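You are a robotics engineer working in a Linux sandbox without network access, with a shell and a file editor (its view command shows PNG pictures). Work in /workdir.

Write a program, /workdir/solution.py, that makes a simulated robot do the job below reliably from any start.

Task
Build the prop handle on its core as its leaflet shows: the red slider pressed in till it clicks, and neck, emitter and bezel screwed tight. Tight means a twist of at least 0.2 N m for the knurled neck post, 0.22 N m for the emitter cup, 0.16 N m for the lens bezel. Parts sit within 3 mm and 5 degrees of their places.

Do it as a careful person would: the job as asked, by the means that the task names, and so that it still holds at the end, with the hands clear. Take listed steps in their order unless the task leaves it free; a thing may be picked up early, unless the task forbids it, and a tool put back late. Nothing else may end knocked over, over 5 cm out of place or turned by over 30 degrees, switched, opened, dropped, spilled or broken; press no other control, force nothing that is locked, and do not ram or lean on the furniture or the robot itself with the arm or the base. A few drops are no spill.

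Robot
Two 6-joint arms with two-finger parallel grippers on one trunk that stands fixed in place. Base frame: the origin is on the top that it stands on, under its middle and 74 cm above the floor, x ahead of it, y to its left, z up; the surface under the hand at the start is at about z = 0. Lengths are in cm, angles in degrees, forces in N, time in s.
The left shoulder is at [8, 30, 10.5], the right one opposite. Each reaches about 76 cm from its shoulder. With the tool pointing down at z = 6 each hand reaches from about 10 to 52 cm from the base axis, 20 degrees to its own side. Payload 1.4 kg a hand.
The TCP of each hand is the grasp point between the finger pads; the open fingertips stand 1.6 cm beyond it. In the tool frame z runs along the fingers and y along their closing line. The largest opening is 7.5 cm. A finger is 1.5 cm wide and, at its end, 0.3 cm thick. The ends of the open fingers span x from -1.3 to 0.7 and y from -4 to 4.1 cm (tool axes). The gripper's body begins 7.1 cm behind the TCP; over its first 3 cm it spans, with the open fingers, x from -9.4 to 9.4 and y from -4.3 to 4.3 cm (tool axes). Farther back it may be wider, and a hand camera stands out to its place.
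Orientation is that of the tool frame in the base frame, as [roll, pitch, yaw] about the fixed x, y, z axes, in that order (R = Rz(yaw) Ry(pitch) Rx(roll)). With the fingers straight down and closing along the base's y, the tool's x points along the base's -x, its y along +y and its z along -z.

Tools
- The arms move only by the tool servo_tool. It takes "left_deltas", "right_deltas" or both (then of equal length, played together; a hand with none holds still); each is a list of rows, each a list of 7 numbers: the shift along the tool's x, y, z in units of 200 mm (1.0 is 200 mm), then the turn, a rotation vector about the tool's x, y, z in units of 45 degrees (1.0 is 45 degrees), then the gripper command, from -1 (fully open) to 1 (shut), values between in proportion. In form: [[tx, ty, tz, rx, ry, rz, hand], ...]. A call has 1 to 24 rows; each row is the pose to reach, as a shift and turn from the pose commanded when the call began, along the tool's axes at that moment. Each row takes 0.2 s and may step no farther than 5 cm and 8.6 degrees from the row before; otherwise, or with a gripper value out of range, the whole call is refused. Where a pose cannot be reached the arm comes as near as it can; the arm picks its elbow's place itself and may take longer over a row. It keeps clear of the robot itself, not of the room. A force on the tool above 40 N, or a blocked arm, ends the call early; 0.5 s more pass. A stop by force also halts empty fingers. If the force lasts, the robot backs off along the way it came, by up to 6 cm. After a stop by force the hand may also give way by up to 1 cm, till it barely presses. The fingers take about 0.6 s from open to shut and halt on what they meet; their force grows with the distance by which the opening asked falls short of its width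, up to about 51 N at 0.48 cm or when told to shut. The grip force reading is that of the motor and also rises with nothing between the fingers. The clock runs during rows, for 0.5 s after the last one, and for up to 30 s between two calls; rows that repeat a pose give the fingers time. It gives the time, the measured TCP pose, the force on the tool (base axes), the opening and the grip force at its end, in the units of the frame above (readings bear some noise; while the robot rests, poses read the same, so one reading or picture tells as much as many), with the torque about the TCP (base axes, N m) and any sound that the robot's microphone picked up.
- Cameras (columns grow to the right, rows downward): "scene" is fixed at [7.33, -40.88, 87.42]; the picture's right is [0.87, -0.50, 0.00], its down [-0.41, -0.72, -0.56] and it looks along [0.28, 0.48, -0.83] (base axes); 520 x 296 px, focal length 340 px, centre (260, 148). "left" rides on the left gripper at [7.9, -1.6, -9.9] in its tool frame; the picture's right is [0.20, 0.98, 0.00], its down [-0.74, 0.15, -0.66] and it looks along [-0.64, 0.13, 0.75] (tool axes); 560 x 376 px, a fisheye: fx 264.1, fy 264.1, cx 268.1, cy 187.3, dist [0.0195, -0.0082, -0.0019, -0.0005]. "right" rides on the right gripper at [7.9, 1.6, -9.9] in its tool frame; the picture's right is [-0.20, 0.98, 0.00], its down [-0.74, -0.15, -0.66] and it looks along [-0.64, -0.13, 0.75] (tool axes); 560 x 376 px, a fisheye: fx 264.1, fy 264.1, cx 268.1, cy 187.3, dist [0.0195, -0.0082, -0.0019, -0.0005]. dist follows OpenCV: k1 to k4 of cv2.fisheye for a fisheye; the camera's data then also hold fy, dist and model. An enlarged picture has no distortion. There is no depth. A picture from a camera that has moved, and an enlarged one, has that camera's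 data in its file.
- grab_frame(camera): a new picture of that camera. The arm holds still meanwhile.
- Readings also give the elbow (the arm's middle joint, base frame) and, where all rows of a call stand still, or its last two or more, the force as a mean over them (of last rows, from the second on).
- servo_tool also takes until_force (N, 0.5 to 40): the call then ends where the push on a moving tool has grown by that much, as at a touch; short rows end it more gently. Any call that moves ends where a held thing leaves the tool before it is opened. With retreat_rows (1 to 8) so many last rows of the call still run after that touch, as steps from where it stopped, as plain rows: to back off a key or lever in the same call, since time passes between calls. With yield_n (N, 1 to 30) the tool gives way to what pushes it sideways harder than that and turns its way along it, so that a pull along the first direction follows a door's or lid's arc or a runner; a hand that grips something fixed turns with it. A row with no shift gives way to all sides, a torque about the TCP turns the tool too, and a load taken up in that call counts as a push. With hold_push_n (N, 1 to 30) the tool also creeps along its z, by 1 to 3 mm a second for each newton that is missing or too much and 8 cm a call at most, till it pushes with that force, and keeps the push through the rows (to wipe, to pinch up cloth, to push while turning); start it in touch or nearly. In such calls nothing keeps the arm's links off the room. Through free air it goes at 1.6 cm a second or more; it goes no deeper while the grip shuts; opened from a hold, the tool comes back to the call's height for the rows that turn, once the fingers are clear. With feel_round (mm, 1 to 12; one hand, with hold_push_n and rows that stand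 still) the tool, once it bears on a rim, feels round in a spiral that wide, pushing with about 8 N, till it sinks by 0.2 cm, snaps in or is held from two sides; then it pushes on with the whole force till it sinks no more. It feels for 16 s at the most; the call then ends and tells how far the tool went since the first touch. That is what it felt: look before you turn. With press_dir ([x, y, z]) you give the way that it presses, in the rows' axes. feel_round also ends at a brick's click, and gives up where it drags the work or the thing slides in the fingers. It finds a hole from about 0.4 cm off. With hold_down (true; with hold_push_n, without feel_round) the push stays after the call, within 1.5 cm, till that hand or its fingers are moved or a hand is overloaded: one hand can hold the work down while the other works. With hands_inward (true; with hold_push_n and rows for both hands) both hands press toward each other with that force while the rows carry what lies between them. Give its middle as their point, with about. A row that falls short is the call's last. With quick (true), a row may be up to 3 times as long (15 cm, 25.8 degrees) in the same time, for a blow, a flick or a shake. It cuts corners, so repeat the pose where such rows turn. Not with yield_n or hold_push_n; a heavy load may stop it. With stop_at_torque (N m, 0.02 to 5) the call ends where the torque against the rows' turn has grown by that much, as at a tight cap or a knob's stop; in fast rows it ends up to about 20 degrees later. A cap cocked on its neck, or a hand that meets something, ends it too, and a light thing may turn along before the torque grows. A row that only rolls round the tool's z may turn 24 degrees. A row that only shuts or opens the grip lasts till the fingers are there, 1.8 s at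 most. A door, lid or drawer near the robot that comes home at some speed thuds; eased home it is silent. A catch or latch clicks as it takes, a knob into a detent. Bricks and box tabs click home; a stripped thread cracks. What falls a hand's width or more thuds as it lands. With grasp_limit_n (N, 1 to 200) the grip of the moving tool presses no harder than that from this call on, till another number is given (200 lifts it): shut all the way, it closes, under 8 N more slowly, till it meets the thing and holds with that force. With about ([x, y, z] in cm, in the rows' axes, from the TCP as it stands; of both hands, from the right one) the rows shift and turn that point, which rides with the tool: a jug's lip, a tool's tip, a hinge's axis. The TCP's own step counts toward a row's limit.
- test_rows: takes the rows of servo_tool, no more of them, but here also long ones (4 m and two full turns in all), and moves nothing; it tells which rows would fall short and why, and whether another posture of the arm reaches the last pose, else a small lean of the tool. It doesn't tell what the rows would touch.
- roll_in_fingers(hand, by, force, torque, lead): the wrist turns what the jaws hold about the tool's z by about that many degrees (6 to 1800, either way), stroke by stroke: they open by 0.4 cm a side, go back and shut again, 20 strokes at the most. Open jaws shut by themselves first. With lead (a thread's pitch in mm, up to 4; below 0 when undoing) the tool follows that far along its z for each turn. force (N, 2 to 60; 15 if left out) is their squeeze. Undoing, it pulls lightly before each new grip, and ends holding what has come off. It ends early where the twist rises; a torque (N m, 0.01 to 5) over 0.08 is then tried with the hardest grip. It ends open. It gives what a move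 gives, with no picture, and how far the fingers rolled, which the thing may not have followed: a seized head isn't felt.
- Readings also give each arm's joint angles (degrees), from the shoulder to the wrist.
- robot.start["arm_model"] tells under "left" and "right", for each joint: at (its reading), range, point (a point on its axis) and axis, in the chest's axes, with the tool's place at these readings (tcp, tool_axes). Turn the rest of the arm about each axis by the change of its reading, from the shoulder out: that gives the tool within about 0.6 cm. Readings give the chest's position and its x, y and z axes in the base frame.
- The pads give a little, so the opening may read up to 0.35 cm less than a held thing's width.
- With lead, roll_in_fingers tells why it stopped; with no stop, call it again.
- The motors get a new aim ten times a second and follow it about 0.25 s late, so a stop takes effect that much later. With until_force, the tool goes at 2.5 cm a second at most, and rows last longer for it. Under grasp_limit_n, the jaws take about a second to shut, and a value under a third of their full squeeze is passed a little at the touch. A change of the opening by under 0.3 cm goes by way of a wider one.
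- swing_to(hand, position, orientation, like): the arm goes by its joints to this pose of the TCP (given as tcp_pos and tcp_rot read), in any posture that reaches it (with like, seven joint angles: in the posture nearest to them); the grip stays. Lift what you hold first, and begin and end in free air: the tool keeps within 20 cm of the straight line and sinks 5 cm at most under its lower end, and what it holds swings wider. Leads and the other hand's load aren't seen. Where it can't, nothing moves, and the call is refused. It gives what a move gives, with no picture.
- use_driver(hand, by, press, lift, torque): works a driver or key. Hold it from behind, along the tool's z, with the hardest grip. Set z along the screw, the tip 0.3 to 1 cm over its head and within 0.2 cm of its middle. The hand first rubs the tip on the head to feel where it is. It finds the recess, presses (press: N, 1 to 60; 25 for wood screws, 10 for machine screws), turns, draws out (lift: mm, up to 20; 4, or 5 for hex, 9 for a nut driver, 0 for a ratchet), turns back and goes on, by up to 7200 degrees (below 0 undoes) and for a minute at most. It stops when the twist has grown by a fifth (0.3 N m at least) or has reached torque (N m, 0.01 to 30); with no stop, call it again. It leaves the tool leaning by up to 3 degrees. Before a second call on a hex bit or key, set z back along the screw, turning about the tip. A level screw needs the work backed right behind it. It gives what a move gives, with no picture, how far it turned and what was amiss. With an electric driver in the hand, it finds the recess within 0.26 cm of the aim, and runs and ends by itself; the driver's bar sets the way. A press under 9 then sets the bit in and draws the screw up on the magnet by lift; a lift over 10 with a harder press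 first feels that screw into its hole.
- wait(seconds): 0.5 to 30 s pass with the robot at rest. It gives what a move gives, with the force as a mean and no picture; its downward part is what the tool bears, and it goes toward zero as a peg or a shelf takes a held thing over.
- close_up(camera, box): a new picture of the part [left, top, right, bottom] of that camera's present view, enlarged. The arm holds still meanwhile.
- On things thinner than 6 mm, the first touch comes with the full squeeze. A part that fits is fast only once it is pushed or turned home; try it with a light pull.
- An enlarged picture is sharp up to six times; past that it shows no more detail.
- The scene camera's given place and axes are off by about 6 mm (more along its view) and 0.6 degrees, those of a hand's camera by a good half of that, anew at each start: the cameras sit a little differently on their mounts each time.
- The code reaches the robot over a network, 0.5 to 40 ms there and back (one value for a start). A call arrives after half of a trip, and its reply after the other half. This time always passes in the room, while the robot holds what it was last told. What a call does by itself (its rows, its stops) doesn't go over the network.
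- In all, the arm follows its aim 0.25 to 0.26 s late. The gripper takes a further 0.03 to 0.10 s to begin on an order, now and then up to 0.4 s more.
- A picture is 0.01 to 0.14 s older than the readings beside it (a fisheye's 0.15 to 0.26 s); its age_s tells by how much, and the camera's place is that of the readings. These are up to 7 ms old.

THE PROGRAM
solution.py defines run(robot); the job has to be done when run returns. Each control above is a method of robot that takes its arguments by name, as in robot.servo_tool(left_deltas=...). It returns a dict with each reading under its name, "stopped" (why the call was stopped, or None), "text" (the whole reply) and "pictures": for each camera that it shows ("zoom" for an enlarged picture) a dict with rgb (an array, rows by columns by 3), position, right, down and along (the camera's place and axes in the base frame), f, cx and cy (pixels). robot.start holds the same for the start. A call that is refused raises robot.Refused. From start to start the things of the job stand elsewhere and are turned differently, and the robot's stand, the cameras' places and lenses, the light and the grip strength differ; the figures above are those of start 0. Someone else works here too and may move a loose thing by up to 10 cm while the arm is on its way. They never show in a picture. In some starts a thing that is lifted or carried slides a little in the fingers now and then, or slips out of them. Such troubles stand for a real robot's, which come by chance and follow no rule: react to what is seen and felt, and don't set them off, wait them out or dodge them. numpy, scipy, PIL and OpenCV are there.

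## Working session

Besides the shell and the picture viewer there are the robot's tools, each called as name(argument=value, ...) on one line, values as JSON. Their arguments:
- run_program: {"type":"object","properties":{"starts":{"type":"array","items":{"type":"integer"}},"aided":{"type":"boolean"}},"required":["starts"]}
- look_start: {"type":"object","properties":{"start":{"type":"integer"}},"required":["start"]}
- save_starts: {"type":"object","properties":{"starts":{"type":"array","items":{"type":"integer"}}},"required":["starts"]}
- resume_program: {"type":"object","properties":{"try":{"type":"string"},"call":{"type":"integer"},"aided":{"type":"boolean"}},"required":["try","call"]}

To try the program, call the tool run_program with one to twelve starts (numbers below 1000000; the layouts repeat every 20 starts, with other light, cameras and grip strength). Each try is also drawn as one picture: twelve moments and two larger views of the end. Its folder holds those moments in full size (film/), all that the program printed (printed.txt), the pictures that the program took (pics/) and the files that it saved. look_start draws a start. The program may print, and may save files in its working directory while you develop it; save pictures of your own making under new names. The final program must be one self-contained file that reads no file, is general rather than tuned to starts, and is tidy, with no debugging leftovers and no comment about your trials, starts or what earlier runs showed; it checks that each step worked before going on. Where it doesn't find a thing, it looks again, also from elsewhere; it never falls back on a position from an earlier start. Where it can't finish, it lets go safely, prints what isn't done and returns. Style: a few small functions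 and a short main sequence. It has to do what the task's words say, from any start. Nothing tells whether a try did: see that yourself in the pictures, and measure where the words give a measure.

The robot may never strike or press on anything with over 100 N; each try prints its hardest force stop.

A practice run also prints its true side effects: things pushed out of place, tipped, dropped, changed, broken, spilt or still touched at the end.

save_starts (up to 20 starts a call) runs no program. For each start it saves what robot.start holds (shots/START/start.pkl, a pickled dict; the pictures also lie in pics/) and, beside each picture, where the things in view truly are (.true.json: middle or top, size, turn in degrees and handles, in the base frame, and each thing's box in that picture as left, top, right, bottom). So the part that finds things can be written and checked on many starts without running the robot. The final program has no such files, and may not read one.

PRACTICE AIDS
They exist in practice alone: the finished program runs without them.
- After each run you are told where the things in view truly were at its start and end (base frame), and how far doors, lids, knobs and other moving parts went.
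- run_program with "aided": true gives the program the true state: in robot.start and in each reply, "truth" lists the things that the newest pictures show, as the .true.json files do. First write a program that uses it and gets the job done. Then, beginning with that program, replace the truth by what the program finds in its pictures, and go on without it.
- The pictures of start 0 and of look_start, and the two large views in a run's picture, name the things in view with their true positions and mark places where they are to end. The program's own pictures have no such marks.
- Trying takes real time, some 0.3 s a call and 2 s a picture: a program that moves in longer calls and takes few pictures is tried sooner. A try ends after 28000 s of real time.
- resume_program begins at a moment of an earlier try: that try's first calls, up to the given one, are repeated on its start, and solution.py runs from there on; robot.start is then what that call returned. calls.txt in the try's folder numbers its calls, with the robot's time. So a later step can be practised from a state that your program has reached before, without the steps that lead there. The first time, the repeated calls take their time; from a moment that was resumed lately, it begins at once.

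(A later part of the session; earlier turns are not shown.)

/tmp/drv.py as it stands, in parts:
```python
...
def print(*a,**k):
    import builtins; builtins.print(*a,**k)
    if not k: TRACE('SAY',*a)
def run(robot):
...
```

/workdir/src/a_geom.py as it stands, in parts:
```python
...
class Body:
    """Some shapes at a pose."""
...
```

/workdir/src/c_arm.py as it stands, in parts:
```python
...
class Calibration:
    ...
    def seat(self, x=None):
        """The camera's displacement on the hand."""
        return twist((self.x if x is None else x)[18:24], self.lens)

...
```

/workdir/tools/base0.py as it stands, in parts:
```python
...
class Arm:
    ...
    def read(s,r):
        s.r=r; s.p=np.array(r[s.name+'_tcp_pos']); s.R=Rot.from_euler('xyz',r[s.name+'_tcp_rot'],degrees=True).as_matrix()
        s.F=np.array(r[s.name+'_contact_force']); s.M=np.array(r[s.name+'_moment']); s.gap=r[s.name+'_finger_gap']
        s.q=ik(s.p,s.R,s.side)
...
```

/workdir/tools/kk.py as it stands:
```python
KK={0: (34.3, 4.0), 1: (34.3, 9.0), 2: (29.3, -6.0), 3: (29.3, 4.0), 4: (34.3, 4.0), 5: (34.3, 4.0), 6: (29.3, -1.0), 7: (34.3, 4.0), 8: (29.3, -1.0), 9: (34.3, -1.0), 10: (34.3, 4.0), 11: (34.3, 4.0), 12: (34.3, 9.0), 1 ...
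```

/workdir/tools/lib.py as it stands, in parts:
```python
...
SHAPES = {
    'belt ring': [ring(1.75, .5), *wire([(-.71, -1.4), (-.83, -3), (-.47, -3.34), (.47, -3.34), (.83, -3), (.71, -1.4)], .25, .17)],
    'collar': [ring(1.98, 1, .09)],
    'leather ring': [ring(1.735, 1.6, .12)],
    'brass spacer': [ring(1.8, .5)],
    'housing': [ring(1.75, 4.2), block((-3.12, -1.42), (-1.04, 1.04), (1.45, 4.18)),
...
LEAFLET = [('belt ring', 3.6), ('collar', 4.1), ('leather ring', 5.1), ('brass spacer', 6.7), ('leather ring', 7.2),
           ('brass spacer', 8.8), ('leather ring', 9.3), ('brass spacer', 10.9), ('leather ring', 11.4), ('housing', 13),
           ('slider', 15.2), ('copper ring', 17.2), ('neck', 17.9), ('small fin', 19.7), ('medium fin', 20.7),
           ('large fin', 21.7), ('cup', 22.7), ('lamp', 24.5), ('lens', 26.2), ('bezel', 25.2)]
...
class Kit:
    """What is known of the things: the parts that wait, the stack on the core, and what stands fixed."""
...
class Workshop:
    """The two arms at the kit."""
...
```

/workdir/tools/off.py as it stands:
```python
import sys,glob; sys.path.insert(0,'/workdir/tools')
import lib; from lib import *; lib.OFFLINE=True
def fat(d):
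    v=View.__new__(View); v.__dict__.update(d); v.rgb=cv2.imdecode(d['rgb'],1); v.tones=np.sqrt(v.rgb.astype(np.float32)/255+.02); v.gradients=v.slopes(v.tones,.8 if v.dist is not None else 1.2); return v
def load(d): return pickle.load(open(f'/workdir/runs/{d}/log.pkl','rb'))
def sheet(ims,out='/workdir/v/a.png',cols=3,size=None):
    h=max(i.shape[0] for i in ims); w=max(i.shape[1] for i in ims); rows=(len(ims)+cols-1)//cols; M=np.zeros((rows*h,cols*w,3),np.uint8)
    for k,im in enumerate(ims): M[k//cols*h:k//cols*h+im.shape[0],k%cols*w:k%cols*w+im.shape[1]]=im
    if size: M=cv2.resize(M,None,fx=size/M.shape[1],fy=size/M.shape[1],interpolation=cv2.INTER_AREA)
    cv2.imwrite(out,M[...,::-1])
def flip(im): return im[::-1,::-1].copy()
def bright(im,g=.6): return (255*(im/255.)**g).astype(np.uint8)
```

run_program(starts=[2,7], aided=true)

```text
start 2: the program ran to its end; ended at 724 s after 307 calls; force stops 0; side effects: none; picture: runs/044_start2/film.png
truly, at the start (base frame, cm): belt ring middle [29.3, 4.1, 2.3], turned -90.0 degrees; ribbed collar middle [37.1, 20.0, 2.5], turned -90.0 degrees; leather grip ring middle [21.5, 12.5, 2.8], turned -90.0 degrees; brass spacer middle [29.3, 27.5, 2.3], turned -90.0 degrees; leather grip ring middle [37.1, 5.0, 2.8], turned -90.0 degrees; brass spacer middle [21.5, 20.0, 2.3], turned -90.0 degrees; leather grip ring middle [29.3, 12.5, 2.8], turned -90.0 degrees; brass spacer middle [21.5, 5.0, 2.3], turned -90.0 degrees; leather grip ring middle [37.1, 12.5, 2.8], turned -90.0 degrees; switch housing middle [28.6, 20.0, 4.1], turned -90.0 degrees; copper ring middle [21.5, -32.6, 2.4], turned -90.0 degrees; small cooling fin middle [21.5, -17.0, 2.5], turned -90.0 degrees; medium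 cooling fin middle [37.1, -32.6, 2.5], turned -90.0 degrees; large cooling fin middle [29.3, -17.0, 2.5], turned -90.0 degrees; lamp module middle [12.3, -0.2, 1.2], turned -103.0 degrees; green lens middle [18.6, -8.5, 2.2], turned 99.0 degrees
truly, at the end (base frame, cm): belt ring middle [29.3, 4.1, 2.3], turned -90.0 degrees; ribbed collar middle [37.1, 20.0, 2.5], turned -90.0 degrees; leather grip ring middle [21.5, 12.5, 2.8], turned -90.0 degrees; brass spacer middle [29.3, 27.5, 2.3], turned -90.0 degrees; leather grip ring middle [37.1, 5.0, 2.8], turned -90.0 degrees; brass spacer middle [21.5, 20.0, 2.3], turned -90.0 degrees; leather grip ring middle [29.3, 12.5, 2.8], turned -90.0 degrees; brass spacer middle [21.5, 5.0, 2.3], turned -90.0 degrees; leather grip ring middle [37.1, 12.5, 2.8], turned -90.0 degrees; switch housing middle [28.6, 20.0, 4.1], turned -90.0 degrees; copper ring middle [21.5, -32.6, 2.4], turned -90.0 degrees; small cooling fin middle [21.5, -17.0, 2.5], turned -90.0 degrees; medium cooling fin middle [37.1, -32.6, 2.5], turned -90.0 degrees; large cooling fin middle [29.3, -17.0, 2.5], turned -90.0 degrees; lamp module middle [12.3, -0.2, 1.2], turned -103.0 degrees; green lens middle [14.4, -7.9, 1.0], turned 159.0 degrees
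RESULT slider 1 ok after 1 pad [-0.45 -0.    3.02] true None held [26.98 -5.9  19.96] 8 226
Mishap the right arm finds no free way
Mishap the slider lies otherwise than it seemed
Mishap the slider lies otherwise than it seemed
Mishap the slider lies otherwise than it seemed
Mishap the slider lies otherwise than it seemed
Mishap the slider lies otherwise than it seemed
RESULT slider 2 FAILED
Mishap the neck lies otherwise than it seemed
RESULT neck 1 ok after 2 pad [ 0.08 -0.17  1.83] true None held [29.34 -5.49 22.91] 33 564
RESULT neck 2 ok after 1 pad [ 0.02 -0.02  1.76] true None held [29.33 -5.49 22.93] -2 622
RESULT neck 3 ok after 1 pad [-0.04  0.07  1.77] true None held [29.33 -5.45 22.93] 137 727

start 7: the program ran to its end; ended at 899 s after 324 calls; force stops 0; side effects: none; picture: runs/044_start7/film.png
truly, at the start (base frame, cm): belt ring middle [34.3, 14.1, 2.3], turned -90.0 degrees; ribbed collar middle [42.1, 30.0, 2.5], turned -90.0 degrees; leather grip ring middle [26.5, 22.5, 2.8], turned -90.0 degrees; brass spacer middle [34.3, 37.5, 2.3], turned -90.0 degrees; leather grip ring middle [42.1, 15.0, 2.8], turned -90.0 degrees; brass spacer middle [26.5, 30.0, 2.3], turned -90.0 degrees; leather grip ring middle [34.3, 22.5, 2.8], turned -90.0 degrees; brass spacer middle [26.5, 15.0, 2.3], turned -90.0 degrees; leather grip ring middle [42.1, 22.5, 2.8], turned -90.0 degrees; switch housing middle [33.6, 30.0, 4.1], turned -90.0 degrees; copper ring middle [26.5, -22.6, 2.4], turned -90.0 degrees; small cooling fin middle [26.5, -7.0, 2.5], turned -90.0 degrees; medium cooling fin middle [42.1, -22.6, 2.5], turned -90.0 degrees; large cooling fin middle [34.3, -7.0, 2.5], turned -90.0 degrees; lamp module middle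 [23.5, 2.5, 2.4], turned -141.0 degrees; green lens middle [42.7, -32.9, 2.2], turned 36.0 degrees
truly, at the end (base frame, cm): belt ring middle [34.2, 14.1, 2.3], turned -97.0 degrees; ribbed collar middle [42.2, 30.0, 2.5], turned -88.0 degrees; leather grip ring middle [26.5, 22.5, 2.8], turned -90.0 degrees; brass spacer middle [34.3, 37.5, 2.3], turned -90.0 degrees; leather grip ring middle [42.1, 15.0, 2.8], turned -90.0 degrees; brass spacer middle [26.5, 30.0, 2.3], turned -90.0 degrees; leather grip ring middle [34.3, 22.5, 2.8], turned -90.0 degrees; brass spacer middle [26.5, 15.0, 2.3], turned -90.0 degrees; leather grip ring middle [42.1, 22.5, 2.8], turned -90.0 degrees; switch housing middle [44.5, -26.4, 2.8], turned 121.0 degrees; copper ring middle [26.5, -22.6, 2.4], turned -90.0 degrees; small cooling fin middle [26.5, -7.0, 2.5], turned -90.0 degrees; medium cooling fin middle [42.1, -22.6, 2.5], turned -90.0 degrees; large cooling fin middle [34.3, -7.0, 2.5], turned -90.0 degrees; lamp module middle [28.6, 34.2, 2.4], turned 117.0 degrees; green lens middle [42.7, -32.9, 2.2], turned 37.0 degrees
RESULT housing 1 ok after 1 pad [-0.68 -0.37  3.46] true ([32.8, 3.9, 22.1], -81.0, 1) held [33.15  4.61 22.17] 9 278
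RESULT housing 2 ok after 1 pad [0.17 0.01 3.6 ] true ([32.7, 3.9, 22.1], -82.0, 0) held [33.12  4.57 22.19] 8 393
RESULT housing 3 ok after 1 pad [-0.74  0.18  3.83] true ([32.8, 3.9, 22.2], -82.0, 0) held [33.18  4.58 22.18] 8 500
RESULT lamp 1 ok after 1 pad [0.01 0.   1.98] true ([33.1, 4.4, 29.5], -155.0, 1) held [32.85  4.88 29.32] -43 662
Mishap the fingers have not got hold of the lamp
Mishap no grasp fits the lamp as it lay
Mishap the lamp lies otherwise than it seemed
RESULT lamp 2 ok after 4 pad [ 0.   -0.02  2.  ] true ([33.2, 3.8, 29.4], 77.0, 180) held [33.02  4.59 29.44] -38 849
RESULT lamp 3 ok after 1 pad [0.02 0.03 2.02] true ([33.5, 4.0, 29.5], 18.0, 0) held [33.25  4.46 29.35] -97 940
```

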